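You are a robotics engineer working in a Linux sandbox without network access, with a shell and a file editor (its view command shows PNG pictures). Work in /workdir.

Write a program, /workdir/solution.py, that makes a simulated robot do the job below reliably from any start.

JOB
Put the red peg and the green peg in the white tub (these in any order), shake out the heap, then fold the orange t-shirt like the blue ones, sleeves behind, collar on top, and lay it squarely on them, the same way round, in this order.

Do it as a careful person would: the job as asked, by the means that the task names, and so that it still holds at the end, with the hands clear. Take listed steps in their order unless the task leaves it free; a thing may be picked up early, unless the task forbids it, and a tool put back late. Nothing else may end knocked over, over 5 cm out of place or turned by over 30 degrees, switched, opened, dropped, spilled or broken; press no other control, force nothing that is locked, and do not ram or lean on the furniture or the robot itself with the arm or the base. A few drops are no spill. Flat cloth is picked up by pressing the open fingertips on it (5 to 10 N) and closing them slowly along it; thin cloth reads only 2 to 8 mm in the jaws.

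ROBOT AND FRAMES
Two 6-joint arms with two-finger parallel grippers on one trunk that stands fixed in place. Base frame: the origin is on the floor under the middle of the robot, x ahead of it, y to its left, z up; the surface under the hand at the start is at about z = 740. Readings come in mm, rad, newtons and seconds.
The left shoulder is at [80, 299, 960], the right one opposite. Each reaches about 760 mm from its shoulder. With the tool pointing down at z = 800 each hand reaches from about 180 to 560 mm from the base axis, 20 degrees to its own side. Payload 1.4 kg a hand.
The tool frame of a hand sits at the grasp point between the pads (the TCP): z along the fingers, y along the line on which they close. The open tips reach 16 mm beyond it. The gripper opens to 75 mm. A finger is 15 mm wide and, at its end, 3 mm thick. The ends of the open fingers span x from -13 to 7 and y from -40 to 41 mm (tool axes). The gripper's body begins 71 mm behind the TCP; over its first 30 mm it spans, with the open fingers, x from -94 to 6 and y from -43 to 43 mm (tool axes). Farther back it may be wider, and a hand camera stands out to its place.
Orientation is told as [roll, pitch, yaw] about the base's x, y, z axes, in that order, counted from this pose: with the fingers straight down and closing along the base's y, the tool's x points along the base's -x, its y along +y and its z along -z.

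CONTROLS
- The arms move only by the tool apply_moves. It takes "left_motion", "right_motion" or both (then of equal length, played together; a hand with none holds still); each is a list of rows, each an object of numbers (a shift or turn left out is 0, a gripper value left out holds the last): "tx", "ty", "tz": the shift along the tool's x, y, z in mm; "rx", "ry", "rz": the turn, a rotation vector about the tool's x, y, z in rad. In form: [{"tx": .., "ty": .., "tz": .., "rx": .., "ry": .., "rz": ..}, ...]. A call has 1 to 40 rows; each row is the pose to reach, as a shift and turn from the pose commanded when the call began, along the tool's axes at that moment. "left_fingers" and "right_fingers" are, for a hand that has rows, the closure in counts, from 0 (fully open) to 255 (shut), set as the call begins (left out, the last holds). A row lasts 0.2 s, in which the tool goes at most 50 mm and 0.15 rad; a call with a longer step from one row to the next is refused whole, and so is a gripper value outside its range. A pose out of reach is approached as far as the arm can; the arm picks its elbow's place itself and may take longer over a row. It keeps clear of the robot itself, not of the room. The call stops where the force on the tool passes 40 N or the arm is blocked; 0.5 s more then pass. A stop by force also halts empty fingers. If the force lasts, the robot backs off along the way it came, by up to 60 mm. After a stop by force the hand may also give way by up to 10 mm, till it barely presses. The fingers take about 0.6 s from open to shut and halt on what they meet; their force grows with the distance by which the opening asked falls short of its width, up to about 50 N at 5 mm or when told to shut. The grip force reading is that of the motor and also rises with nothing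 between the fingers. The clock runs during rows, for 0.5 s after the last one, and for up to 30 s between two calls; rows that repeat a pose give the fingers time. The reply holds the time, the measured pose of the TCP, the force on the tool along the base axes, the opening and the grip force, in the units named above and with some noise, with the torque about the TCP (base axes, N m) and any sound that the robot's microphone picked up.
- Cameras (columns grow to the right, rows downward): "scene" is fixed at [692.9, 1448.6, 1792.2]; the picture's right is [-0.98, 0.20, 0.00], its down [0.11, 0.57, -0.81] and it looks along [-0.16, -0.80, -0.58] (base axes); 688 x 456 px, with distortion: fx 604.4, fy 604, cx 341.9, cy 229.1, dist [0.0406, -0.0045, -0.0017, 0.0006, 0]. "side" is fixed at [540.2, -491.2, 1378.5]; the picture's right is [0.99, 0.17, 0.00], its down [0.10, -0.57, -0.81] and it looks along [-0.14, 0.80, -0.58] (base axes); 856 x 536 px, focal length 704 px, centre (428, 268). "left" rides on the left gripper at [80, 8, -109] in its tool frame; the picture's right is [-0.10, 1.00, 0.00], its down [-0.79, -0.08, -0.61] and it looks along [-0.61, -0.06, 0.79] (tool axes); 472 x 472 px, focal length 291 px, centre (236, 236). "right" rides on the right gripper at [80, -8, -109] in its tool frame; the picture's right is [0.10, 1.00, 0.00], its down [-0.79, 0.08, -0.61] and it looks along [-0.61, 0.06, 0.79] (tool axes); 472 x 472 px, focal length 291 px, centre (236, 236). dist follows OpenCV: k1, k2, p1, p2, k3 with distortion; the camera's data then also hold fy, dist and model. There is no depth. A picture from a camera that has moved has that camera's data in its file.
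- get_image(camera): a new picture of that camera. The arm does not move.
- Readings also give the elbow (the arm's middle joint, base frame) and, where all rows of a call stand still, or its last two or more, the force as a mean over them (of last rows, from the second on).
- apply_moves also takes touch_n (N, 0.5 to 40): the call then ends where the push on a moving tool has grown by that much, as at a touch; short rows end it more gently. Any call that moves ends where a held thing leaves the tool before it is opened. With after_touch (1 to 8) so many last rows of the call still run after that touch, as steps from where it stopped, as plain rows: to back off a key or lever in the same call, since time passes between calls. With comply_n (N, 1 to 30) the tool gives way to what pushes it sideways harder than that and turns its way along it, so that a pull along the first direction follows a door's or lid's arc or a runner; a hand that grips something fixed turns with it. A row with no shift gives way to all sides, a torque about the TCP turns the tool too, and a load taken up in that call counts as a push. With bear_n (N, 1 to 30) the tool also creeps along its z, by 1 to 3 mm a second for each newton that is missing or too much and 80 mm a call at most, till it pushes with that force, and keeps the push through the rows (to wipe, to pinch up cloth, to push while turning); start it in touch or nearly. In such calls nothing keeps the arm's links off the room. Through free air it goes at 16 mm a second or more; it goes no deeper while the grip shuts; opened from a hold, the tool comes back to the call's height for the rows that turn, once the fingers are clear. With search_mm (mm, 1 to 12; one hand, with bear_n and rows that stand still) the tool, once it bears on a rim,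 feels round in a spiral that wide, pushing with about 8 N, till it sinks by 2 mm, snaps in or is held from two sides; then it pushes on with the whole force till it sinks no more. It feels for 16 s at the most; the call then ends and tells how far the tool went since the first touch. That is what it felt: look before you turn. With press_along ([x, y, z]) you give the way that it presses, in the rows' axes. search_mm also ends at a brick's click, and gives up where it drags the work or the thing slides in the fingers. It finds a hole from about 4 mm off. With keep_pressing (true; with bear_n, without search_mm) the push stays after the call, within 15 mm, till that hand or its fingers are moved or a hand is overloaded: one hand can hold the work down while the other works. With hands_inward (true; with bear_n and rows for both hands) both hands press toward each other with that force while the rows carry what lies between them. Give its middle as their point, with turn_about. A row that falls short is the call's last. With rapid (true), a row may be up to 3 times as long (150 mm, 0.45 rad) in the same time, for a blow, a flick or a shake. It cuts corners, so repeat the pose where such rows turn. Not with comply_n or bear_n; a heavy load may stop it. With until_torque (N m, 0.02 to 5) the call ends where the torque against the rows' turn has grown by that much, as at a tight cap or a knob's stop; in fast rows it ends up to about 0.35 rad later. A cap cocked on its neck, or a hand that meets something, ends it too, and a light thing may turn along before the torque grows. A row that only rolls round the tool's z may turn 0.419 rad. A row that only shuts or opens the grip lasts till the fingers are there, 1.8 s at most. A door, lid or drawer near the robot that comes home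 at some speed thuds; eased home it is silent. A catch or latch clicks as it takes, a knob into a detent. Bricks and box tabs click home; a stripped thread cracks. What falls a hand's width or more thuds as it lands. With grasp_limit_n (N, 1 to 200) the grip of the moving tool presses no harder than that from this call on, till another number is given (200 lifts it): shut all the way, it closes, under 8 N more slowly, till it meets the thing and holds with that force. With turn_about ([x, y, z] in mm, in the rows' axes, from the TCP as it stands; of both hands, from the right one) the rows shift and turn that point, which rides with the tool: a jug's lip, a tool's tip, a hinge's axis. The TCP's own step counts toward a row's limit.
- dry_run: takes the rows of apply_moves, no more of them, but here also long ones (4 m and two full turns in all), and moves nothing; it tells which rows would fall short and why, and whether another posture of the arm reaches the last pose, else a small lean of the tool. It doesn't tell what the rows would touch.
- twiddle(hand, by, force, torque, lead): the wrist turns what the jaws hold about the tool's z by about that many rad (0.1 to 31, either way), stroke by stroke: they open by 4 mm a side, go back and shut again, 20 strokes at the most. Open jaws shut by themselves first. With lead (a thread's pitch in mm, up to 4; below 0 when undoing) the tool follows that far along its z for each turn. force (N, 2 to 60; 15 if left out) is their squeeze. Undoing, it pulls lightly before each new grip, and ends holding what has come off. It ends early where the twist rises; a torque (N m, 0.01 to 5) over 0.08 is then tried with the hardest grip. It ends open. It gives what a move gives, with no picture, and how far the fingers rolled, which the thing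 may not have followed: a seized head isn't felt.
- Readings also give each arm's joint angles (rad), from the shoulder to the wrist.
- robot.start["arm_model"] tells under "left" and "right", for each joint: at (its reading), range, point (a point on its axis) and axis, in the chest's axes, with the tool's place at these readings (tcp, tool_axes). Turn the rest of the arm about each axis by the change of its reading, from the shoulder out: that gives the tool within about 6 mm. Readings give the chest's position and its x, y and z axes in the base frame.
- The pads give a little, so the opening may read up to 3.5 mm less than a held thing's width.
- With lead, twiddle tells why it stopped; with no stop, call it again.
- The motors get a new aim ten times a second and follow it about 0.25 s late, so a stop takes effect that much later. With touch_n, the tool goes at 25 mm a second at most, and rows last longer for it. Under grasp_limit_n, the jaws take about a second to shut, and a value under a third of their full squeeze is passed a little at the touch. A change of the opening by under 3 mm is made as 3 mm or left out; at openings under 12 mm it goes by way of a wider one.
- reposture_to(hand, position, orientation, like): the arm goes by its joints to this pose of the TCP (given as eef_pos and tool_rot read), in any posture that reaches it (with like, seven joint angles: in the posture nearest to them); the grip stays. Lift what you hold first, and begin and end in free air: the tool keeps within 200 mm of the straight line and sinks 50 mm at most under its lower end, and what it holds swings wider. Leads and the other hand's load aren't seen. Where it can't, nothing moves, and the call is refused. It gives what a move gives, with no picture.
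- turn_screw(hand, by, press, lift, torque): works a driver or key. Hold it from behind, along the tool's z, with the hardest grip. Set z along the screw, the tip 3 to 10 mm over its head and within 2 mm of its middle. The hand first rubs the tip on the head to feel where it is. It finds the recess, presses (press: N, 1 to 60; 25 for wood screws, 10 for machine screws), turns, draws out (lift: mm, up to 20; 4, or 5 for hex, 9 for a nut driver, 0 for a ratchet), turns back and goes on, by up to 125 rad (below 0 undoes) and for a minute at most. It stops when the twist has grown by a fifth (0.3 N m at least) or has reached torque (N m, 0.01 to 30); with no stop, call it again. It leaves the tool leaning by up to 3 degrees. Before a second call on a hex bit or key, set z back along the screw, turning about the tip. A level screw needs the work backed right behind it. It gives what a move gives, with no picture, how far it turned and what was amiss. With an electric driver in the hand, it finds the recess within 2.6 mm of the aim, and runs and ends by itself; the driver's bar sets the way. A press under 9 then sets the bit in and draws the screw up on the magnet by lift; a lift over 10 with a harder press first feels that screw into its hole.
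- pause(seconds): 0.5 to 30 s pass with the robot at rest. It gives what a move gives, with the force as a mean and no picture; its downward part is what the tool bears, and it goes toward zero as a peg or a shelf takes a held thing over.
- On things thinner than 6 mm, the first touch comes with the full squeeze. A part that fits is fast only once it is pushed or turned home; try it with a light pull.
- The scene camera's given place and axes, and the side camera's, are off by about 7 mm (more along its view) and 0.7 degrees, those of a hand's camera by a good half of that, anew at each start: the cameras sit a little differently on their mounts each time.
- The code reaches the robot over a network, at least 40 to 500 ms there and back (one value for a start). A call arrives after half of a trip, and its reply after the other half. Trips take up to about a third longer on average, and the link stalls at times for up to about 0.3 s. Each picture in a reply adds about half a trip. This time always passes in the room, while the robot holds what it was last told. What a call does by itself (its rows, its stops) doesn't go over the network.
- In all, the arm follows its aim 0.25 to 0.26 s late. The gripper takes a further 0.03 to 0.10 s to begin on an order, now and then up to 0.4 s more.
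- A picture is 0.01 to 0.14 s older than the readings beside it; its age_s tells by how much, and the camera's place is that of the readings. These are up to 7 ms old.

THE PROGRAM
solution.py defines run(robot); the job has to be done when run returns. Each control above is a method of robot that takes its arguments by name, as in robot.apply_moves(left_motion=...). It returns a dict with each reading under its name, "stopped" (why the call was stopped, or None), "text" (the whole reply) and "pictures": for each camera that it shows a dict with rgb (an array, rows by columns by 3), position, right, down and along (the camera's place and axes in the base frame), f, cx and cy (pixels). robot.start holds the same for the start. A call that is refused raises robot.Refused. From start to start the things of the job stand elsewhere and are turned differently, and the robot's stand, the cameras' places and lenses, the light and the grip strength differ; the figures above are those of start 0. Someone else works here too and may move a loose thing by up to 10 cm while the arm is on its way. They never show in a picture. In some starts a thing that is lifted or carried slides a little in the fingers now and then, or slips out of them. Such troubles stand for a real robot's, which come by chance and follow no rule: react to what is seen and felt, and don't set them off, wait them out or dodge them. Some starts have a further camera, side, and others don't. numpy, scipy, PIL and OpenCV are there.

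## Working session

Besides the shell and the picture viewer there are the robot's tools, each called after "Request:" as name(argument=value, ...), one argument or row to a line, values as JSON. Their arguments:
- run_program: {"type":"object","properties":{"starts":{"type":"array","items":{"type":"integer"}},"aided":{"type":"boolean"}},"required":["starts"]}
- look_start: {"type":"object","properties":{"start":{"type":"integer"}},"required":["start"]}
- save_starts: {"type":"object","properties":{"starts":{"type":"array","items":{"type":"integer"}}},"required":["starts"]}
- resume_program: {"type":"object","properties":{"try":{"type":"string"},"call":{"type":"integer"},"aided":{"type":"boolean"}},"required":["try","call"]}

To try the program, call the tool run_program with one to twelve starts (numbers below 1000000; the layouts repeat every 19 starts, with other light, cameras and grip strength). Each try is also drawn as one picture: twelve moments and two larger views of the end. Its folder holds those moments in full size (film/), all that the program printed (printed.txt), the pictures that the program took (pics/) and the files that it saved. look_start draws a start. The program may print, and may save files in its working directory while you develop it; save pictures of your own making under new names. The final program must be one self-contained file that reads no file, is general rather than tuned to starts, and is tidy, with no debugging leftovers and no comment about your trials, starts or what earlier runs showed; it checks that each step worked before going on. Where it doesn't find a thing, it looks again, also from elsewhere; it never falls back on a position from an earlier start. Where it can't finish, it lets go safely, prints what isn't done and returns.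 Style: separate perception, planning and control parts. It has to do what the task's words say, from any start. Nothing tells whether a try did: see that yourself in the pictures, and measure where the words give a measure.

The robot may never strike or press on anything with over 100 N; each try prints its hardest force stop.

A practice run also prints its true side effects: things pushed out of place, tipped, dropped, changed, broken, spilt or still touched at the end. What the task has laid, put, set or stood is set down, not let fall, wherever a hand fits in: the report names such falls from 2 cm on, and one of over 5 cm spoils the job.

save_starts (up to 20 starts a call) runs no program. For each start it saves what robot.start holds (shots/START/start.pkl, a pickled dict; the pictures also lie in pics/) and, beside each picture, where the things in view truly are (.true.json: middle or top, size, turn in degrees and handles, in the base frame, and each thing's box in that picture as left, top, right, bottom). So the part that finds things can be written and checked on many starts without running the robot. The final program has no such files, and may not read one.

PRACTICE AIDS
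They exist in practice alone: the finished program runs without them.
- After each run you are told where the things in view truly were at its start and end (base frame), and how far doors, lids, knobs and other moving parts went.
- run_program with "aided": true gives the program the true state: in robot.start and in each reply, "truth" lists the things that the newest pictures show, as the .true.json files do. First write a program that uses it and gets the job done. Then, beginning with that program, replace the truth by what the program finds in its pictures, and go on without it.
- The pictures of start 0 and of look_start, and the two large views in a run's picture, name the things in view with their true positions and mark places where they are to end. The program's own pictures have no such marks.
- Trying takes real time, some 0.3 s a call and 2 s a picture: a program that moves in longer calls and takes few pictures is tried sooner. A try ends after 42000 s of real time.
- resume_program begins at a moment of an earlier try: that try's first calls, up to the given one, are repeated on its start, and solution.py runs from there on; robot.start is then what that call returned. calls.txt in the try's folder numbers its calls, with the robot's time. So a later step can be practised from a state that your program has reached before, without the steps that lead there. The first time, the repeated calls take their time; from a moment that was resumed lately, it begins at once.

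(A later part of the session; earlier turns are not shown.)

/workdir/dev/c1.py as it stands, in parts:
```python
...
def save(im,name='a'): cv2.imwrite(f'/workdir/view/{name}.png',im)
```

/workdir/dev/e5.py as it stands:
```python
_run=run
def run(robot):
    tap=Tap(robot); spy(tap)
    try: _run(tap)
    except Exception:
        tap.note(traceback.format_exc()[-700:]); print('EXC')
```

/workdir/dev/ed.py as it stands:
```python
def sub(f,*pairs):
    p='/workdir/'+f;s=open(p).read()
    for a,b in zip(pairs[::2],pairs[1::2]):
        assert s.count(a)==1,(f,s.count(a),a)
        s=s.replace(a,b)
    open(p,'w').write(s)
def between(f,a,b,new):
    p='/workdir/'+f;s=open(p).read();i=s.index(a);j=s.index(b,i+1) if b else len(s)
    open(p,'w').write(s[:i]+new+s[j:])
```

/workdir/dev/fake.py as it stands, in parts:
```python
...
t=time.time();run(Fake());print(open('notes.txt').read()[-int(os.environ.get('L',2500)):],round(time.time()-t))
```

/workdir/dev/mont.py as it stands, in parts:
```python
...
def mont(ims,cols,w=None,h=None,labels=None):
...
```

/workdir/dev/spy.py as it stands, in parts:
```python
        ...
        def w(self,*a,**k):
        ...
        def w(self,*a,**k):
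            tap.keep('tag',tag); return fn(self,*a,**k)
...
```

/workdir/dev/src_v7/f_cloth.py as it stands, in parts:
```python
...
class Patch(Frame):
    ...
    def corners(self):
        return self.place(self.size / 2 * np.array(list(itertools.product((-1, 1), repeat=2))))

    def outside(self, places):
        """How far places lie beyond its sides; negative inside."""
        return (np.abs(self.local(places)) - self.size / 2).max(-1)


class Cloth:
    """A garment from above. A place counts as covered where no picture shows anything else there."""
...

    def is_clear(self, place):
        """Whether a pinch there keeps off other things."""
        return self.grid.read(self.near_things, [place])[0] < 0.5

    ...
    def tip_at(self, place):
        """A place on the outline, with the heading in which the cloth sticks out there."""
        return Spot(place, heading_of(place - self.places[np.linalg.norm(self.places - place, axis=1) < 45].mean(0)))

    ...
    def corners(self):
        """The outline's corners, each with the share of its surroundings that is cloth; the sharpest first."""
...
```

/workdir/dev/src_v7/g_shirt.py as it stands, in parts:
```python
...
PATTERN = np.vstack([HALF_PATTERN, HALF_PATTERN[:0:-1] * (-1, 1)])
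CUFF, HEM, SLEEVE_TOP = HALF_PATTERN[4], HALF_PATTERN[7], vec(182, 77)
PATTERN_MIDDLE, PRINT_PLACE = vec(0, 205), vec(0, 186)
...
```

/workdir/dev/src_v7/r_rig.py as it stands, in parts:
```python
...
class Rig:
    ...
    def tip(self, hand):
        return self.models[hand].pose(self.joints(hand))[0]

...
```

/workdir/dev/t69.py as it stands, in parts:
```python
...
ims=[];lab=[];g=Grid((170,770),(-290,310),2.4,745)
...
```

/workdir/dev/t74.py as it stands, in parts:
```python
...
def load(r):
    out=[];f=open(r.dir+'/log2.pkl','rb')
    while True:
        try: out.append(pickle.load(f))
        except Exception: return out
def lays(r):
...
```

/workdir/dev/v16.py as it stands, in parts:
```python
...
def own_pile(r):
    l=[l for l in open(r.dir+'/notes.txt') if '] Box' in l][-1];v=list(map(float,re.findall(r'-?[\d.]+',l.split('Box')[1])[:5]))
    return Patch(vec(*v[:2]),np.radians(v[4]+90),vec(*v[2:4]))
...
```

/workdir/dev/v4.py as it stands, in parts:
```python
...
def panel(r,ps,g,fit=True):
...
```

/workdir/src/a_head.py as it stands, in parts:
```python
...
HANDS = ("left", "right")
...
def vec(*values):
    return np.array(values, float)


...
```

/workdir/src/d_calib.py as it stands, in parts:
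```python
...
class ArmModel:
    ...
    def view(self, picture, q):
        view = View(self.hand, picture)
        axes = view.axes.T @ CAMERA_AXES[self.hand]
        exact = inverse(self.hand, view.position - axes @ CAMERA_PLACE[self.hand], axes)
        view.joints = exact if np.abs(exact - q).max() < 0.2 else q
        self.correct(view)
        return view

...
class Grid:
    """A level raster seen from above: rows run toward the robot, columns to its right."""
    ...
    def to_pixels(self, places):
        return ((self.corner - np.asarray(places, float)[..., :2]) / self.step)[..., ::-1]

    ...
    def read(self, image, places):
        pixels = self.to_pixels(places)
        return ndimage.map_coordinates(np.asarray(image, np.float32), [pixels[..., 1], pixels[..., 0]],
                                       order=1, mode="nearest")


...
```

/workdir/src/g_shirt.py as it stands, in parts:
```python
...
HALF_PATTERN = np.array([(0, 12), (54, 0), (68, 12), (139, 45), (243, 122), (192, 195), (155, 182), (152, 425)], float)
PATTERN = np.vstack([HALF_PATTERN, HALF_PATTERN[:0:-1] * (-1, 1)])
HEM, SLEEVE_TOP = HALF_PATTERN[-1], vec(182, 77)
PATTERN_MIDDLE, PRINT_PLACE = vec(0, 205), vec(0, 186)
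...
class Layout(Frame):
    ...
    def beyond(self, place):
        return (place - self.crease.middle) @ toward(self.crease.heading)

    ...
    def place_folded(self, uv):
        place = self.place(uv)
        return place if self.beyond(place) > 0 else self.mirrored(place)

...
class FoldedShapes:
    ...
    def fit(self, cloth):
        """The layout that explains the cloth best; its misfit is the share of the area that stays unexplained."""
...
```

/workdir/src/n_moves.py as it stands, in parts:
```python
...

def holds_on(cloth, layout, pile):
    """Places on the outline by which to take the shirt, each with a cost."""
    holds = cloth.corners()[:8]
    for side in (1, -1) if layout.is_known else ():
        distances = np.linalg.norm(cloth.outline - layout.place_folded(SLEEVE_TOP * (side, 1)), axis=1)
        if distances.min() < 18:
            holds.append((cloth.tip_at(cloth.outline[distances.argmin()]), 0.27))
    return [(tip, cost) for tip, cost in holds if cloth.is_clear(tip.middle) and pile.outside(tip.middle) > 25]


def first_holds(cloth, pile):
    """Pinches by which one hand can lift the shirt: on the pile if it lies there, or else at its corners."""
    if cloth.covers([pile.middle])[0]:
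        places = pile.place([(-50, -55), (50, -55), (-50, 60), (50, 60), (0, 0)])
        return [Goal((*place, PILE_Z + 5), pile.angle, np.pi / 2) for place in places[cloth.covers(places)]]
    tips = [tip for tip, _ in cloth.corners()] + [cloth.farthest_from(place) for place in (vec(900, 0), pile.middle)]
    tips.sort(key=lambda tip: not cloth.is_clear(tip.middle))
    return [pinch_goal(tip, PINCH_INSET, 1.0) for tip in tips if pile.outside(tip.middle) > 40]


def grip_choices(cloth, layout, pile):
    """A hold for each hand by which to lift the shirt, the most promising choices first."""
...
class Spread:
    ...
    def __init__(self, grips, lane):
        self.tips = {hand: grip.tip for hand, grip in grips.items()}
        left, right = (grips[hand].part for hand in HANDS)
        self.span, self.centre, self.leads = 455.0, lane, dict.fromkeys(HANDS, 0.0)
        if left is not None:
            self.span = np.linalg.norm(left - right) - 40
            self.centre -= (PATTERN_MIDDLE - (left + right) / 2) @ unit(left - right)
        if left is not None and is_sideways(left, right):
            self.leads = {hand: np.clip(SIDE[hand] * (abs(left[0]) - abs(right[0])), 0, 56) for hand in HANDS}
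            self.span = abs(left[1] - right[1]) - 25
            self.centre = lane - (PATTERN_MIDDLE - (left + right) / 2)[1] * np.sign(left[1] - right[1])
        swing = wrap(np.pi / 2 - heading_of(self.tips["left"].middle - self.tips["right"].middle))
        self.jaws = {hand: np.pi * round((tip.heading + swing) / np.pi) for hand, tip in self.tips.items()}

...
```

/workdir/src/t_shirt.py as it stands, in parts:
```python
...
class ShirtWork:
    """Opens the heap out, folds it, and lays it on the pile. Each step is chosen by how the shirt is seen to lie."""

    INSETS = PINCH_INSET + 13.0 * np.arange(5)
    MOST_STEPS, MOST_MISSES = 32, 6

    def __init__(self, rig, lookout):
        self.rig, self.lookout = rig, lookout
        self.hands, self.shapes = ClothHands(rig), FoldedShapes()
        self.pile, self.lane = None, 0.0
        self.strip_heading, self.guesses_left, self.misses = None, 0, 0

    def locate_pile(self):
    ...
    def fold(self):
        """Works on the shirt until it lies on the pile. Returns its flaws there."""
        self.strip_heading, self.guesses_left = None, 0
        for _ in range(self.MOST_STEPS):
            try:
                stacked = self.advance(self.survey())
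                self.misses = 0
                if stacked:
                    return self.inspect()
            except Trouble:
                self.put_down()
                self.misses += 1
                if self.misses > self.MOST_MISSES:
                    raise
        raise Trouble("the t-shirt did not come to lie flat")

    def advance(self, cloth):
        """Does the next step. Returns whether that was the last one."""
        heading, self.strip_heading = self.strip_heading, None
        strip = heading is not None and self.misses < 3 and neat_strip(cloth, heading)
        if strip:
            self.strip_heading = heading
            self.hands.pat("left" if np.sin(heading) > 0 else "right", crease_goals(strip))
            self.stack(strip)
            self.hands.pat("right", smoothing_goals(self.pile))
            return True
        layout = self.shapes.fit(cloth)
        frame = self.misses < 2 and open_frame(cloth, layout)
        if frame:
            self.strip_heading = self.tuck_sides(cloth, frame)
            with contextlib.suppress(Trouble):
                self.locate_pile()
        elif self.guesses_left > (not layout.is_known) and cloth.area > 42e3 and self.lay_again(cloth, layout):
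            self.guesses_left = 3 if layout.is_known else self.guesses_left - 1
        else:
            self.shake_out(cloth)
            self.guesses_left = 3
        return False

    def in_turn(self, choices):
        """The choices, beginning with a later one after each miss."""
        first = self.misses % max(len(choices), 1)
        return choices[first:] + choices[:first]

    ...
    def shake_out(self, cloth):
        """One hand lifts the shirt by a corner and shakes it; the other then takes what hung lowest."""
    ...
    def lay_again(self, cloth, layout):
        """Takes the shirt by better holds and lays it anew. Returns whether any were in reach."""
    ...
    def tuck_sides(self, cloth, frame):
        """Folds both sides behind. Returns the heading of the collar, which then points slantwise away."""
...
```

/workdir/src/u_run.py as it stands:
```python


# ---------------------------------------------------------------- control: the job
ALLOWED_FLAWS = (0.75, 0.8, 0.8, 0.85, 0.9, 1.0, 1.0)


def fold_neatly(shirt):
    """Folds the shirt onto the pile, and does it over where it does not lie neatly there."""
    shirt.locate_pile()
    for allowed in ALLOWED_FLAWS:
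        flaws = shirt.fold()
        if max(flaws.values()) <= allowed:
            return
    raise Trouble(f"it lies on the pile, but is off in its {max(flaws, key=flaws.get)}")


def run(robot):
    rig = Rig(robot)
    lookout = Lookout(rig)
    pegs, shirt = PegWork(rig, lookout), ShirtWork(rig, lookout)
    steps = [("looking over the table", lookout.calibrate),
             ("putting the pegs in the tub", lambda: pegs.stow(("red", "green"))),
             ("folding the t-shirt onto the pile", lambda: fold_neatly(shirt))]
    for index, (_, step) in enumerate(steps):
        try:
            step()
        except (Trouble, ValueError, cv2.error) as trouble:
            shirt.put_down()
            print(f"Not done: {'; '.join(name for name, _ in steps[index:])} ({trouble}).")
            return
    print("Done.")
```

```bash
cd /workdir && cp -r src dev/src_v8 && python3 - <<'E'
exec(open('/workdir/dev/ed.py').read())
between('src/n_moves.py','def holds_on','def first_holds','''def holds_on(cloth, layout, pile):
    """Places on the outline by which to take the shirt, each with a cost: at its corners and the tops of its sleeves."""
    wanted = [(tip.middle, cost) for tip, cost in cloth.corners()[:8]]
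    if layout.is_known:
        wanted += [(layout.place_folded(SLEEVE_TOP * (side, 1)), 0.27) for side in (1, -1)]
    free = cloth.outline[cloth.is_clear(cloth.outline) & (pile.outside(cloth.outline) > 25)]
    holds = []
    for place, cost in wanted:
        distances = np.linalg.norm(free - place, axis=1)
        if distances.min(initial=np.inf) < (40 if layout.beyond(place) > 220 else 18):
            holds.append((cloth.tip_at(free[distances.argmin()]), cost + max(distances.min() - 18, 0) / 250))
    return holds


''')
sub('src/n_moves.py','not cloth.is_clear(tip.middle))','not cloth.is_clear([tip.middle])[0])',
'''            self.span = abs(left[1] - right[1]) - 25
            self.centre = lane - (PATTERN_MIDDLE - (left + right) / 2)[1] * np.sign(left[1] - right[1])
''','''            # Pleats make the holds seem nearer to each other than they are, and stay in unless the side is drawn taut.
            top, bottom = min(left[1], right[1], CUFF[1]), min(max(left[1], right[1]) + 110, HEM[1])
            self.span = bottom - top - 28
            self.centre = lane - (PATTERN_MIDDLE[1] - (top + bottom) / 2) * np.sign(left[1] - right[1])
''')
sub('src/g_shirt.py','HEM, SLEEVE_TOP = HALF_PATTERN[-1], vec(182, 77)','CUFF, HEM, SLEEVE_TOP = HALF_PATTERN[4], HALF_PATTERN[7], vec(182, 77)')
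sub('src/f_cloth.py','''    def is_clear(self, place):
        """Whether a pinch there keeps off other things."""
        return self.grid.read(self.near_things, [place])[0] < 0.5''','''    def is_clear(self, places):
        """Whether pinches there keep off other things."""
        return self.grid.read(self.near_things, places) < 0.5''')
E
cat > dev/t79.py <<'E'
exec(open('/workdir/dev/t74.py').read())
R=pickle.load(open('/tmp/lays.pkl','rb'));ims=[];lab=[];cache={}
for x in R:
    r=cache.get(x['run']) or cache.setdefault(x['run'],Run(x['run']));k=x['k']
    ps=[p for p in r.pics if p['tag']=='s%d'%k];c=Cloth([r.view(p) for p in ps]);lay=F.fit(c);pile=own_pile(r)
    new=holds_on
    def old(cloth, layout, pile):
        holds = cloth.corners()[:8]
        for side in (1, -1) if layout.is_known else ():
            d = np.linalg.norm(cloth.outline - layout.place_folded(SLEEVE_TOP * (side, 1)), axis=1)
            if d.min() < 18: holds.append((cloth.tip_at(cloth.outline[d.argmin()]), 0.27))
        return [(tip, cost) for tip, cost in holds if cloth.is_clear([tip.middle])[0] and pile.outside(tip.middle) > 25]
    A=grip_choices(c,lay,pile)[0];holds_on=old;B=grip_choices(c,lay,pile)[0];holds_on=new
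    if max(np.linalg.norm(A[h].tip.middle-B[h].tip.middle) for h in HANDS)>12:
        g=Grid((170,770),(-310,290),2.4,745);im,l=panel(r,ps,g)
        for h in HANDS: cv2.circle(im,g.to_pixels(A[h].tip.middle).astype(int).tolist(),5,(255,255,255) if h=='left' else (0,0,0),2)
        ims.append(im);lab.append(l[:14]+'>%d'%x['area'])
print(len(ims));save(mont(ims[:40],8,225,225,lab[:40]))
E
timeout 570 python3 dev/t79.py; python3 dev/t69.py 041 2>&1 | tail -30 | cut -c1-170
```

```text
48
133 SH bLc OK* STACK | SH bLc* bLc* ah* OK* STACK |
134 SH abLh* OK OK* STACK | SH bsLch* OK OK* STACK | SH ach a* OK* BAD([170. 427.] f0.96 o11 sun[-21.  -5.] col-24) bLch* h OK* STACK | SH bLc* OK OK* STACK | SH bsLch* b
135 SH SH abLc h Lch* OK ch* h c* h bc* M* abL* bLh M* bLc* h bLc* abLh* bLh* abLc* bLc* abLh* h* OK OK* STACK | SH bLc* M bLc* abL abch* abLh OK* STACK |
136 SH absLch abLh* bLh* bLh* abLc bLch* bLch* abLc bLc* h abLc* bLh bh* aLc* OK* STACK |
137 SH abLh* OK OK* STACK |
138 SH abLc OK* BAD([183. 427.] f0.90 o6 sun[  7. -11.] col26) bLch b* abLch ac* bLc* abc bLch OK OK* STACK | SH bLc* M abLh* OK abLc* M* abLh OK* STACK | SH bsLh* a* Lh*
140 SH abLc abLch* abLc bLch* c h* OK OK* STACK |
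143 SH abLh* M* abLc h* OK OK* STACK | SH M bLc* h OK* STACK |
144 SH abLc abLc c bLc* OK OK* STACK |
145 SH bLc OK* STACK | SH abLh abLc* OK* BAD([187. 410.] f0.87 o21 sun[-12. -28.] col18) bpLch* abLh M* bLh bpLh* bLh bch* bLh pLh* OK p* OK bpLc* absLch* M* bLch* M* bLc
148 SH M* h OK* STACK | SH abspLch* M bLh* h OK* STACK | SH bLc* OK OK* STACK |
151 SH bLc OK* STACK | SH bLch* OK* STACK | SH bsLch* bsLch* OK bLch OK h* OK OK* STACK | SH bLch bLc bLc* OK h* OK OK* STACK |
```

View /workdir/view/a.png

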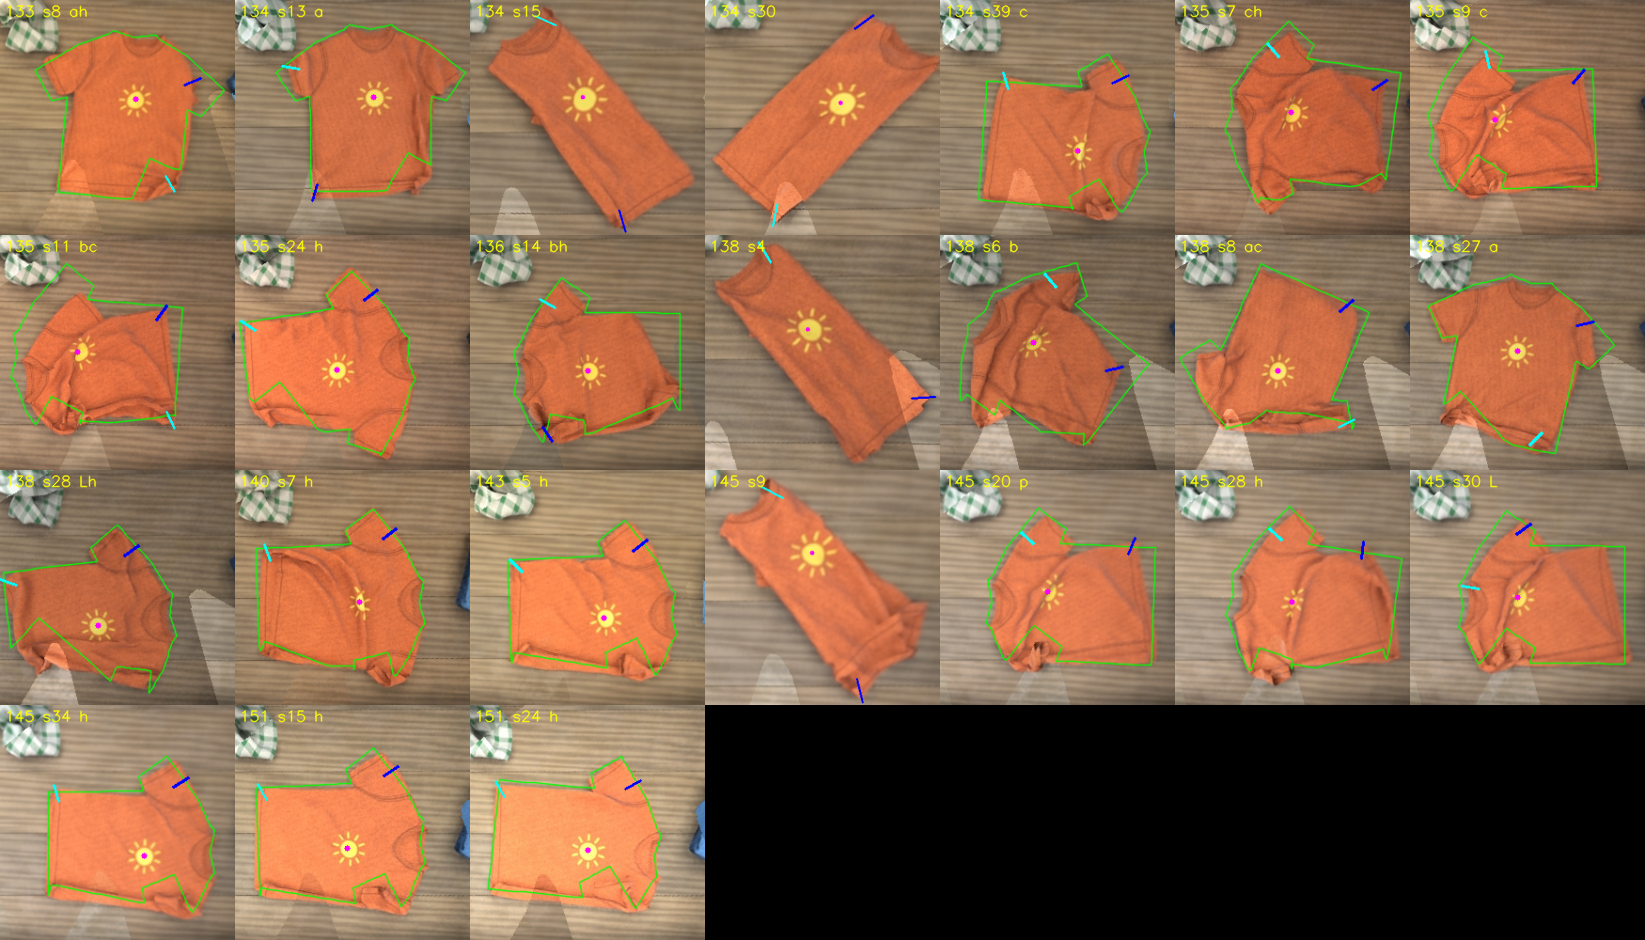

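```bash
cd /workdir && timeout 570 python3 dev/t79.py; python3 dev/t69.py 041 2>&1 | grep -o "BAD([^)]*)" ; timeout 570 python3 dev/t79.py
```

```text
48
BAD([170. 427.] f0.96 o11 sun[-21.  -5.] col-24)
BAD([183. 432.] f0.96 o5 sun[-8. -5.] col-21)
BAD([183. 427.] f0.90 o6 sun[  7. -11.] col26)
BAD([187. 410.] f0.87 o21 sun[-12. -28.] col18)
48
```

View /workdir/view/a.png

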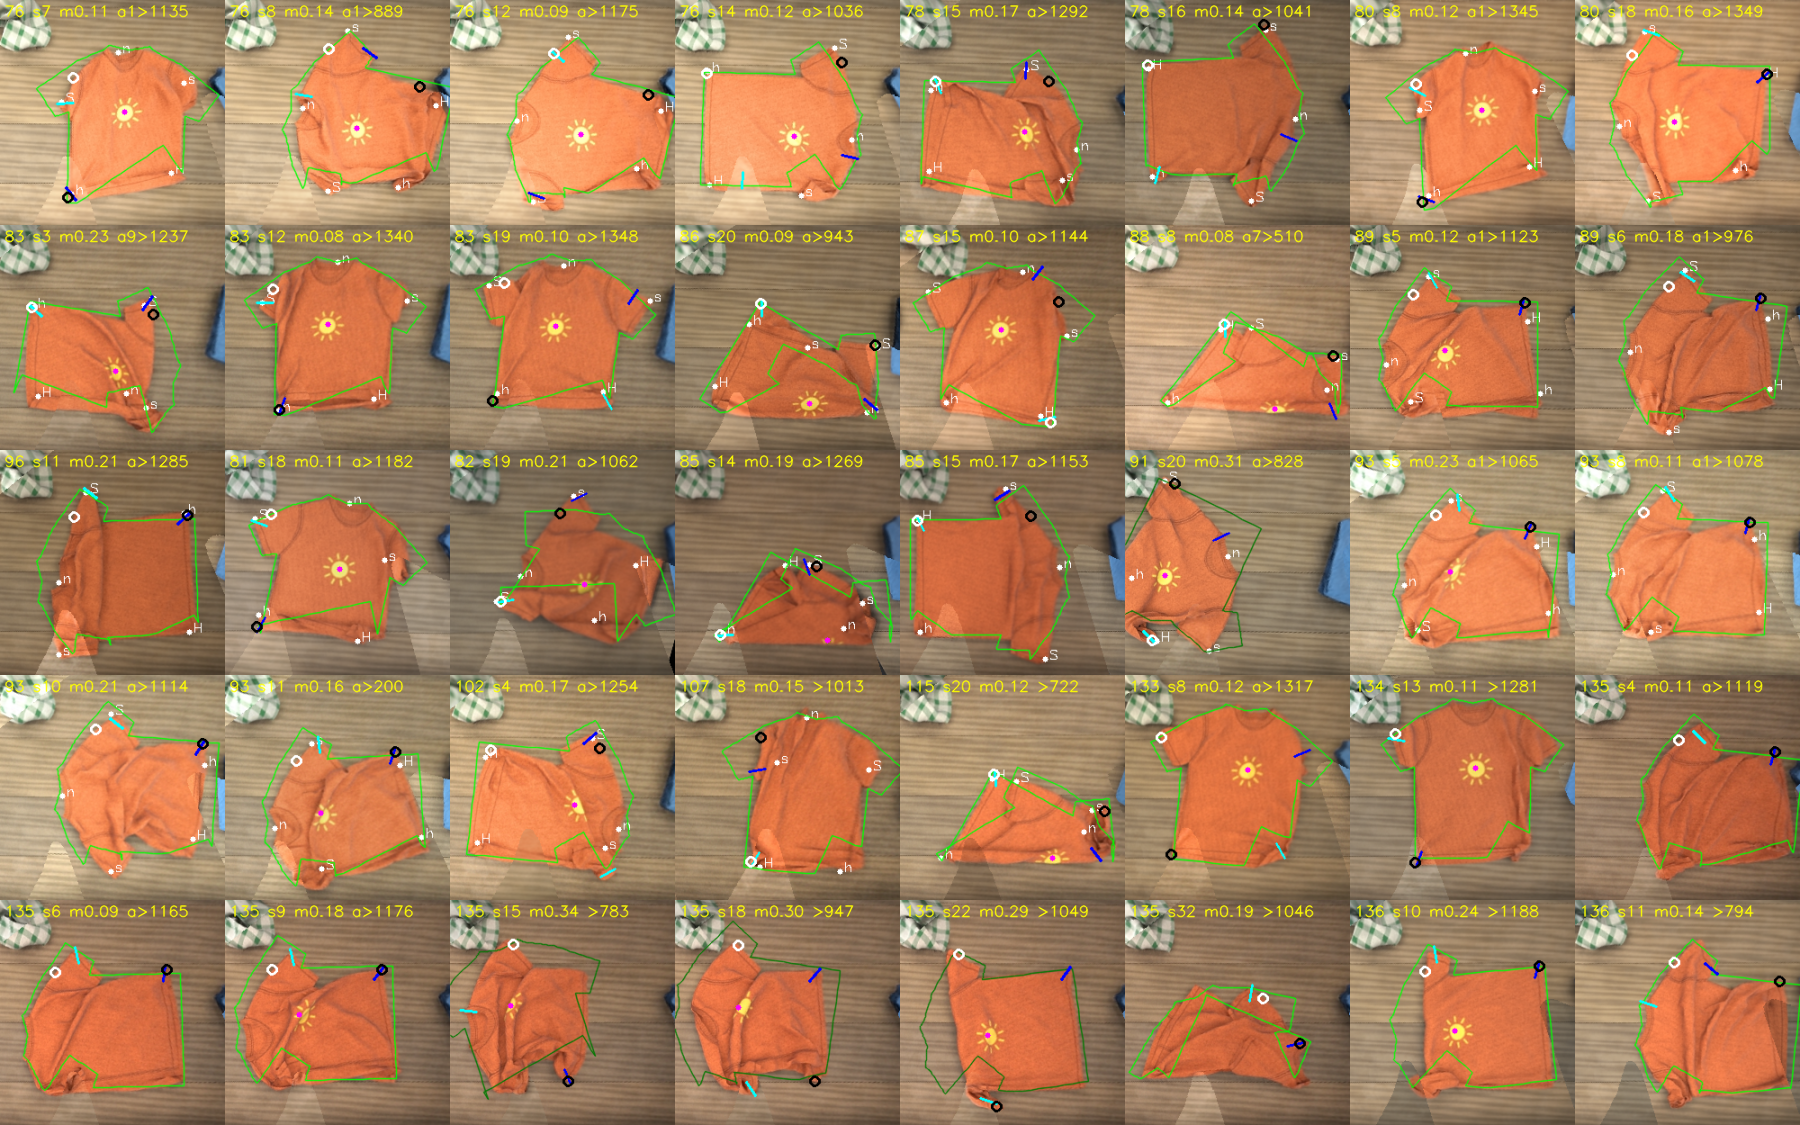

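```bash
cd /workdir && python3 - <<'E'
exec(open('/workdir/dev/ed.py').read())
between('src/n_moves.py','def holds_on','def first_holds','''def holds_on(cloth, layout, pile):
    """Free places on the outline by which to take the shirt, each with a cost: near its corners and its sleeves' tops."""
    wanted = [(tip.middle, cost, 40) for tip, cost in cloth.corners()[:8]]
    if layout.is_known:
        wanted += [(layout.place_folded(SLEEVE_TOP * (side, 1)), 0.27, 25) for side in (1, -1)]
    free = cloth.outline[cloth.is_clear(cloth.outline) & (pile.outside(cloth.outline) > 25)]
    holds = []
    for place, cost, leeway in wanted:
        distances = np.linalg.norm(free - place, axis=1)
        if distances.min(initial=np.inf) < (leeway if layout.beyond(place) > 220 else 18):
            holds.append((cloth.tip_at(free[distances.argmin()]), cost + max(distances.min() - 18, 0) / 250))
    return holds


''')
sub('src/n_moves.py','Free places on the outline by which to take the shirt, each with a cost: near its corners and its sleeves\' tops.','Free places by which to take the shirt, each with a cost: near its corners and the tops of its sleeves.')
sub('src/t_shirt.py','MOST_STEPS, MOST_MISSES = 32, 6','MOST_STEPS, MOST_MISSES, MOST_LAYS = 130, 6, 11',
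'''        self.strip_heading, self.guesses_left, self.misses = None, 0, 0
''','''        self.strip_heading, self.misses = None, 0
        self.steps_left, self.lays_left, self.guesses_left = self.MOST_STEPS, 0, 0
''',
'''        self.strip_heading, self.guesses_left = None, 0
        for _ in range(self.MOST_STEPS):
''','''        self.strip_heading, self.lays_left = None, 0
        while self.steps_left:
            self.steps_left -= 1
''',
'''            self.strip_heading = self.tuck_sides(cloth, frame)
''','''            self.strip_heading, self.lays_left = self.tuck_sides(cloth, frame), self.MOST_LAYS
''',
'''        elif self.guesses_left > (not layout.is_known) and cloth.area > 42e3 and self.lay_again(cloth, layout):
            self.guesses_left = 3 if layout.is_known else self.guesses_left - 1
        else:
            self.shake_out(cloth)
            self.guesses_left = 3
''','''        elif self.is_opening(cloth, layout) and self.lay_again(cloth, layout):
            self.lays_left, self.guesses_left = self.lays_left - 1, 2 if layout.is_known else self.guesses_left - 1
        else:
            self.shake_out(cloth)
            self.lays_left, self.guesses_left = self.MOST_LAYS, 2
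''',
'''    def in_turn(self''','''    def is_opening(self, cloth, layout):
        """Whether laying the shirt once more promises more than shaking it out anew."""
        return self.lays_left > 0 and cloth.area > 42e3 and (layout.is_known or self.guesses_left > 0)

    def in_turn(self''')
sub('src/u_run.py','''ALLOWED_FLAWS = (0.75, 0.8, 0.8, 0.85, 0.9, 1.0, 1.0)
''','''ALLOWED_FLAWS = (0.78, 0.8, 0.82, 0.85, 0.9, 0.95, 1.0, 1.0, 1.0)
STEPS_FOR_A_FOLD = 40
''','''        if max(flaws.values()) <= allowed:
            return
''','''        last = shirt.steps_left < STEPS_FOR_A_FOLD
        if max(flaws.values()) <= (1.0 if last else allowed):
            return
        if last:
            break
''','''"""Folds the shirt onto the pile, and does it over where it does not lie neatly there."""''',
'''"""Folds the shirt onto the pile, and does it over unless it lies there neatly, at first with a margin to spare."""''')
E
awk 'length>120{print FILENAME": "FNR": "length}' src/*.py; dev/build.sh dev/spy.py dev/e5.py && for n in 1 2; do L=300 timeout 250 python3 dev/fake.py $n 2>&1 | tail -5 | cut -c1-200; done; grep -h -A12 "BAD\|tuck_sides" runs/04[01]_*/notes.txt >/dev/null; python3 - <<'E'
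import re,glob,numpy as np
A=[];B=[]
for f in glob.glob('/workdir/runs/0[34]*/notes.txt'):
    if int(f.split('runs/')[1][:3])<33: continue
    s=''.join(w[0] if w!='stack' else 'K' for w in re.findall(r'\] (tuck_sides|lay_again|shake_out|stack) ',open(f).read()))
    A+=[len(m) for m in re.findall(r't(l[ls]*)(?=t)',s)];B+=[len(m) for m in re.findall(r'(?:^|K)(s[ls]*)t',s)]
print(len(A),np.mean(A),sorted(A),len(B),np.mean(B))
E
```

```text
[48 112s 0m] S5 Cloth(682 sun)
[50 127s 0m] stack Box([467.  19.] [165. 415.] -38 over 4 fill 0.99)
[52 133s 0m]   pinched ('l', [488, 74], 'jaw', -38, 'w', 4) ('r', [419, -16], 'jaw', 142, 'w', 4)
[67 179s 0m] END e0.57 s0.40 o0.06 c0.01 m0.00 f0.37 h-0.64
 4
[51 116s 0m] S5 Cloth(682 sun)
[53 131s 0m] stack Box([467.  19.] [166. 415.] -38 over 4 fill 0.99)
[55 137s 0m]   pinched ('l', [489, 73], 'jaw', -38, 'w', 4) ('r', [419, -16], 'jaw', 142, 'w', 4)
[70 182s 0m] END e0.56 s0.43 o0.05 c0.03 m0.00 f0.37 h-0.63
 5
17 5.470588235294118 [2, 3, 3, 3, 3, 3, 3, 3, 3, 3, 3, 5, 5, 5, 9, 10, 27] 128 4.9453125
```

Request:
run_program(
  starts=[139,141,142,146,147,149,150,153,154,159,163,164],
  aided=false,
)

```text
start 139: the program ran to its end; ended at 1046 s after 380 calls; force stops 0; side effects: none; picture: runs/042_start139/film.png
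truly, at the start (base frame, mm): red peg middle [483.0, 269.0, 748.0], turned -86.0 degrees; peg tub top [505.0, 418.0, 744.0], turned -72.0 degrees; green peg middle [539.0, 270.0, 748.0], turned -81.0 degrees; orange t-shirt middle [582.0, -11.0, 767.0], its own corners (two of the hem, then the upper outer ends) [[598.0, -42.0, 745.0], [603.0, -15.0, 741.0], [671.0, 49.0, 741.0], [486.0, -34.0, 742.0]], the middle of its top edge [570.0, 34.0, 743.0], 22% lying open; white tub middle [505.0, 418.0, 763.0], turned -72.0 degrees
truly, at the end (base frame, mm): red peg middle [499.0, 441.0, 752.0], turned 20.0 degrees; peg tub top [508.0, 421.0, 744.0], turned -70.0 degrees; green peg middle [511.0, 408.0, 752.0], turned -165.0 degrees; orange t-shirt middle [467.0, -368.0, 795.0], its own corners (two of the hem, then the upper outer ends) [[543.0, -341.0, 786.0], [543.0, -411.0, 790.0], [527.0, -341.0, 800.0], [511.0, -371.0, 786.0]], the middle of its top edge [581.0, -334.0, 782.0], 29% lying open
Done.

start 141: the program ran to its end; ended at 247 s after 106 calls; force stops 0; side effects: none; picture: runs/042_start141/film.png
truly, at the start (base frame, mm): red peg middle [485.0, 281.0, 748.0], turned -87.0 degrees; peg tub top [486.0, 412.0, 744.0], turned -79.0 degrees; green peg middle [562.0, 255.0, 748.0], turned -88.0 degrees; orange t-shirt middle [588.0, -9.0, 767.0], its own corners (two of the hem, then the upper outer ends) [[572.0, 22.0, 745.0], [567.0, -5.0, 741.0], [499.0, -69.0, 741.0], [684.0, 14.0, 742.0]], the middle of its top edge [600.0, -54.0, 743.0], 22% lying open; white tub middle [486.0, 412.0, 763.0], turned -79.0 degrees
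truly, at the end (base frame, mm): red peg middle [479.0, 442.0, 752.0], turned 21.0 degrees; peg tub top [492.0, 423.0, 744.0], turned -74.0 degrees; green peg middle [495.0, 413.0, 752.0], turned -166.0 degrees; orange t-shirt middle [494.0, -367.0, 792.0], its own corners (two of the hem, then the upper outer ends) [[563.0, -310.0, 789.0], [559.0, -437.0, 786.0], [584.0, -345.0, 784.0], [562.0, -398.0, 794.0]], the middle of its top edge [598.0, -321.0, 762.0], 31% lying open
Done.

start 142: the program ran to its end; ended at 690 s after 248 calls; force stops 0; side effects: none; picture: runs/042_start142/film.png
truly, at the start (base frame, mm): red peg middle [502.0, 278.0, 748.0], turned -82.0 degrees; peg tub top [541.0, 408.0, 744.0], turned -87.0 degrees; green peg middle [585.0, 250.0, 748.0], turned -83.0 degrees; orange t-shirt middle [572.0, -1.0, 770.0], its own corners (two of the hem, then the upper outer ends) [[580.0, -72.0, 742.0], [574.0, -17.0, 741.0], [674.0, 35.0, 741.0], [497.0, -61.0, 741.0]], the middle of its top edge [599.0, 84.0, 745.0], 20% lying open; white tub middle [541.0, 408.0, 763.0], turned -87.0 degrees; folded blue t-shirt middle [479.0, -355.0, 771.0], turned -83.0 degrees
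truly, at the end (base frame, mm): red peg middle [529.0, 429.0, 752.0], turned 24.0 degrees; peg tub top [543.0, 411.0, 744.0], turned -84.0 degrees; green peg middle [548.0, 400.0, 752.0], turned -162.0 degrees; orange t-shirt middle [478.0, -356.0, 795.0], its own corners (two of the hem, then the upper outer ends) [[565.0, -303.0, 787.0], [562.0, -393.0, 788.0], [530.0, -318.0, 801.0], [533.0, -323.0, 787.0]], the middle of its top edge [595.0, -361.0, 782.0], 28% lying open
Done.

start 146: the program ran to its end; ended at 462 s after 202 calls; force stops 0; side effects: none; picture: runs/042_start146/film.png
truly, at the start (base frame, mm): red peg middle [514.0, 254.0, 748.0], turned -90.0 degrees; peg tub top [515.0, 442.0, 744.0], turned -87.0 degrees; green peg middle [571.0, 282.0, 748.0], turned -76.0 degrees; orange t-shirt middle [572.0, -1.0, 770.0], its own corners (two of the hem, then the upper outer ends) [[580.0, -72.0, 742.0], [574.0, -17.0, 741.0], [674.0, 35.0, 741.0], [497.0, -61.0, 741.0]], the middle of its top edge [599.0, 84.0, 745.0], 20% lying open; white tub middle [515.0, 442.0, 763.0], turned -87.0 degrees
truly, at the end (base frame, mm): red peg middle [514.0, 456.0, 752.0], turned 19.0 degrees; peg tub top [518.0, 446.0, 744.0], turned -84.0 degrees; green peg middle [516.0, 436.0, 752.0], turned -159.0 degrees; orange t-shirt middle [475.0, -408.0, 795.0], its own corners (two of the hem, then the upper outer ends) [[554.0, -337.0, 798.0], [568.0, -434.0, 786.0], [536.0, -351.0, 796.0], [520.0, -428.0, 800.0]], the middle of its top edge [582.0, -380.0, 784.0], 27% lying open
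Done.

start 147: the program ran to its end; ended at 498 s after 212 calls; force stops 0; side effects: none; picture: runs/042_start147/film.png
truly, at the start (base frame, mm): red peg middle [498.0, 325.0, 748.0], turned -91.0 degrees; peg tub top [505.0, 463.0, 744.0], turned -82.0 degrees; green peg middle [554.0, 306.0, 748.0], turned -99.0 degrees; orange t-shirt middle [598.0, 31.0, 770.0], its own corners (two of the hem, then the upper outer ends) [[590.0, 102.0, 742.0], [596.0, 47.0, 741.0], [496.0, -5.0, 741.0], [673.0, 91.0, 741.0]], the middle of its top edge [571.0, -54.0, 745.0], 20% lying open; white tub middle [505.0, 463.0, 763.0], turned -82.0 degrees; folded blue t-shirt middle [477.0, -338.0, 771.0], turned -91.0 degrees
truly, at the end (base frame, mm): red peg middle [505.0, 488.0, 752.0], turned -155.0 degrees; peg tub top [511.0, 465.0, 744.0], turned -83.0 degrees; green peg middle [514.0, 455.0, 752.0], turned 17.0 degrees; orange t-shirt middle [479.0, -342.0, 793.0], its own corners (two of the hem, then the upper outer ends) [[578.0, -296.0, 783.0], [539.0, -418.0, 793.0], [555.0, -326.0, 790.0], [519.0, -354.0, 790.0]], the middle of its top edge [592.0, -324.0, 782.0], 29% lying open
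Done.

start 149: the program ran to its end; ended at 278 s after 127 calls; force stops 0; side effects: none; picture: runs/042_start149/film.png
truly, at the start (base frame, mm): red peg middle [471.0, 288.0, 748.0], turned -51.0 degrees; peg tub top [497.0, 441.0, 744.0], turned -87.0 degrees; green peg middle [549.0, 259.0, 748.0], turned -97.0 degrees; orange t-shirt middle [588.0, -9.0, 767.0], its own corners (two of the hem, then the upper outer ends) [[572.0, 22.0, 745.0], [567.0, -5.0, 741.0], [499.0, -69.0, 741.0], [684.0, 14.0, 742.0]], the middle of its top edge [600.0, -54.0, 743.0], 22% lying open; white tub middle [497.0, 441.0, 763.0], turned -87.0 degrees
truly, at the end (base frame, mm): red peg middle [487.0, 463.0, 752.0], turned 30.0 degrees; peg tub top [500.0, 445.0, 744.0], turned -86.0 degrees; green peg middle [503.0, 430.0, 752.0], turned 22.0 degrees; orange t-shirt middle [466.0, -374.0, 794.0], its own corners (two of the hem, then the upper outer ends) [[562.0, -337.0, 790.0], [522.0, -445.0, 792.0], [533.0, -350.0, 804.0], [514.0, -414.0, 794.0]], the middle of its top edge [581.0, -391.0, 780.0], 29% lying open
Done.

start 150: the program ran to its end; ended at 497 s after 203 calls; force stops 0; side effects: none; picture: runs/042_start150/film.png
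truly, at the start (base frame, mm): red peg middle [485.0, 289.0, 748.0], turned -94.0 degrees; peg tub top [541.0, 414.0, 744.0], turned -93.0 degrees; green peg middle [537.0, 273.0, 748.0], turned -102.0 degrees; orange t-shirt middle [588.0, -9.0, 767.0], its own corners (two of the hem, then the upper outer ends) [[572.0, 22.0, 745.0], [567.0, -5.0, 741.0], [499.0, -69.0, 741.0], [684.0, 14.0, 742.0]], the middle of its top edge [600.0, -54.0, 743.0], 22% lying open; brown carton back wall middle [425.0, 34.0, 675.0], turned to 89.8 degrees (shut 90.0, open 0.0); white tub middle [541.0, 414.0, 763.0], turned -93.0 degrees
truly, at the end (base frame, mm): red peg middle [528.0, 432.0, 752.0], turned -161.0 degrees; peg tub top [535.0, 416.0, 744.0], turned -93.0 degrees; green peg middle [533.0, 403.0, 752.0], turned -168.0 degrees; orange t-shirt middle [461.0, -378.0, 794.0], its own corners (two of the hem, then the upper outer ends) [[538.0, -357.0, 786.0], [535.0, -424.0, 794.0], [527.0, -343.0, 801.0], [522.0, -407.0, 796.0]], the middle of its top edge [579.0, -406.0, 775.0], 30% lying open
truly, parts that move: brown carton back wall turns from 90 (shut) to 0 (open) degrees: 89.8 at the start, 89.8 to 89.8 on the way, 89.8 at the end
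Done.

start 153: the program ran to its end; ended at 262 s after 112 calls; force stops 0; side effects: none; picture: runs/042_start153/film.png
truly, at the start (base frame, mm): red peg middle [465.0, 284.0, 748.0], turned -111.0 degrees; peg tub top [515.0, 426.0, 744.0], turned -75.0 degrees; green peg middle [572.0, 292.0, 748.0], turned -123.0 degrees; orange t-shirt middle [598.0, -9.0, 769.0], its own corners (two of the hem, then the upper outer ends) [[635.0, -25.0, 741.0], [584.0, -28.0, 741.0], [483.0, -28.0, 741.0], [639.0, 50.0, 741.0]], the middle of its top edge [576.0, -17.0, 789.0], 20% lying open; white tub middle [515.0, 426.0, 763.0], turned -75.0 degrees
truly, at the end (base frame, mm): red peg middle [512.0, 445.0, 752.0], turned -167.0 degrees; peg tub top [516.0, 427.0, 744.0], turned -74.0 degrees; green peg middle [523.0, 413.0, 752.0], turned -164.0 degrees; orange t-shirt middle [501.0, -385.0, 795.0], its own corners (two of the hem, then the upper outer ends) [[558.0, -405.0, 789.0], [543.0, -466.0, 786.0], [578.0, -385.0, 796.0], [540.0, -398.0, 790.0]], the middle of its top edge [616.0, -426.0, 774.0], 31% lying open
Done.

start 154: the program ran to its end; ended at 1075 s after 441 calls; force stops 0; side effects: none; picture: runs/042_start154/film.png
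truly, at the start (base frame, mm): red peg middle [479.0, 268.0, 748.0], turned -103.0 degrees; peg tub top [539.0, 408.0, 744.0], turned -84.0 degrees; green peg middle [537.0, 265.0, 748.0], turned -89.0 degrees; orange t-shirt middle [572.0, -11.0, 769.0], its own corners (two of the hem, then the upper outer ends) [[535.0, 5.0, 741.0], [586.0, 8.0, 741.0], [687.0, 8.0, 741.0], [531.0, -70.0, 741.0]], the middle of its top edge [594.0, -3.0, 789.0], 20% lying open; white tub middle [539.0, 408.0, 763.0], turned -84.0 degrees
truly, at the end (base frame, mm): red peg middle [537.0, 430.0, 752.0], turned -170.0 degrees; peg tub top [538.0, 408.0, 744.0], turned -84.0 degrees; green peg middle [541.0, 397.0, 752.0], turned -171.0 degrees; orange t-shirt middle [462.0, -403.0, 796.0], its own corners (two of the hem, then the upper outer ends) [[517.0, -322.0, 787.0], [527.0, -403.0, 795.0], [544.0, -431.0, 783.0], [494.0, -357.0, 801.0]], the middle of its top edge [555.0, -346.0, 787.0], 27% lying open
Done.

start 159: the program ran to its end; ended at 314 s after 130 calls; force stops 0; side effects: none; picture: runs/042_start159/film.png
truly, at the start (base frame, mm): red peg middle [514.0, 251.0, 748.0], turned -89.0 degrees; peg tub top [509.0, 434.0, 744.0], turned -78.0 degrees; green peg middle [578.0, 283.0, 748.0], turned -80.0 degrees; orange t-shirt middle [598.0, -19.0, 770.0], its own corners (two of the hem, then the upper outer ends) [[590.0, 52.0, 742.0], [596.0, -3.0, 741.0], [496.0, -55.0, 741.0], [673.0, 41.0, 741.0]], the middle of its top edge [571.0, -104.0, 745.0], 20% lying open; white tub middle [509.0, 434.0, 763.0], turned -78.0 degrees; folded blue t-shirt middle [493.0, -359.0, 771.0], turned -103.0 degrees
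truly, at the end (base frame, mm): red peg middle [502.0, 451.0, 752.0], turned 17.0 degrees; peg tub top [510.0, 436.0, 744.0], turned -78.0 degrees; green peg middle [512.0, 426.0, 752.0], turned -166.0 degrees; orange t-shirt middle [489.0, -354.0, 795.0], its own corners (two of the hem, then the upper outer ends) [[574.0, -317.0, 785.0], [558.0, -408.0, 786.0], [568.0, -339.0, 796.0], [547.0, -376.0, 792.0]], the middle of its top edge [591.0, -385.0, 785.0], 28% lying open
Done.

start 163: the program ran to its end; ended at 1323 s after 505 calls; force stops 0; side effects: none; picture: runs/042_start163/film.png
truly, at the start (base frame, mm): red peg middle [496.0, 209.0, 748.0], turned -77.0 degrees; peg tub top [515.0, 356.0, 744.0], turned -100.0 degrees; green peg middle [584.0, 219.0, 748.0], turned -87.0 degrees; orange t-shirt middle [588.0, -59.0, 767.0], its own corners (two of the hem, then the upper outer ends) [[572.0, -28.0, 745.0], [567.0, -55.0, 741.0], [499.0, -119.0, 741.0], [684.0, -36.0, 742.0]], the middle of its top edge [600.0, -104.0, 743.0], 22% lying open; white tub middle [515.0, 356.0, 763.0], turned -100.0 degrees
truly, at the end (base frame, mm): red peg middle [513.0, 377.0, 752.0], turned 12.0 degrees; peg tub top [517.0, 358.0, 744.0], turned -99.0 degrees; green peg middle [516.0, 347.0, 752.0], turned -177.0 degrees; orange t-shirt middle [475.0, -419.0, 795.0], its own corners (two of the hem, then the upper outer ends) [[539.0, -352.0, 790.0], [582.0, -451.0, 789.0], [528.0, -408.0, 790.0], [534.0, -455.0, 802.0]], the middle of its top edge [577.0, -370.0, 783.0], 28% lying open
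Done.

start 164: the program ran to its end; ended at 848 s after 336 calls; force stops 0; side effects: none; picture: runs/042_start164/film.png
truly, at the start (base frame, mm): red peg middle [469.0, 265.0, 748.0], turned -109.0 degrees; peg tub top [533.0, 414.0, 744.0], turned -75.0 degrees; green peg middle [571.0, 254.0, 748.0], turned -70.0 degrees; orange t-shirt middle [582.0, -11.0, 767.0], its own corners (two of the hem, then the upper outer ends) [[598.0, -42.0, 745.0], [603.0, -15.0, 741.0], [671.0, 49.0, 741.0], [486.0, -34.0, 742.0]], the middle of its top edge [570.0, 34.0, 743.0], 22% lying open; white tub middle [533.0, 414.0, 763.0], turned -75.0 degrees
truly, at the end (base frame, mm): red peg middle [535.0, 439.0, 752.0], turned -173.0 degrees; peg tub top [532.0, 420.0, 744.0], turned -75.0 degrees; green peg middle [534.0, 407.0, 752.0], turned -167.0 degrees; orange t-shirt middle [477.0, -387.0, 796.0], its own corners (two of the hem, then the upper outer ends) [[562.0, -391.0, 786.0], [532.0, -447.0, 784.0], [535.0, -352.0, 802.0], [522.0, -385.0, 785.0]], the middle of its top edge [588.0, -411.0, 784.0], 27% lying open
Done.
```

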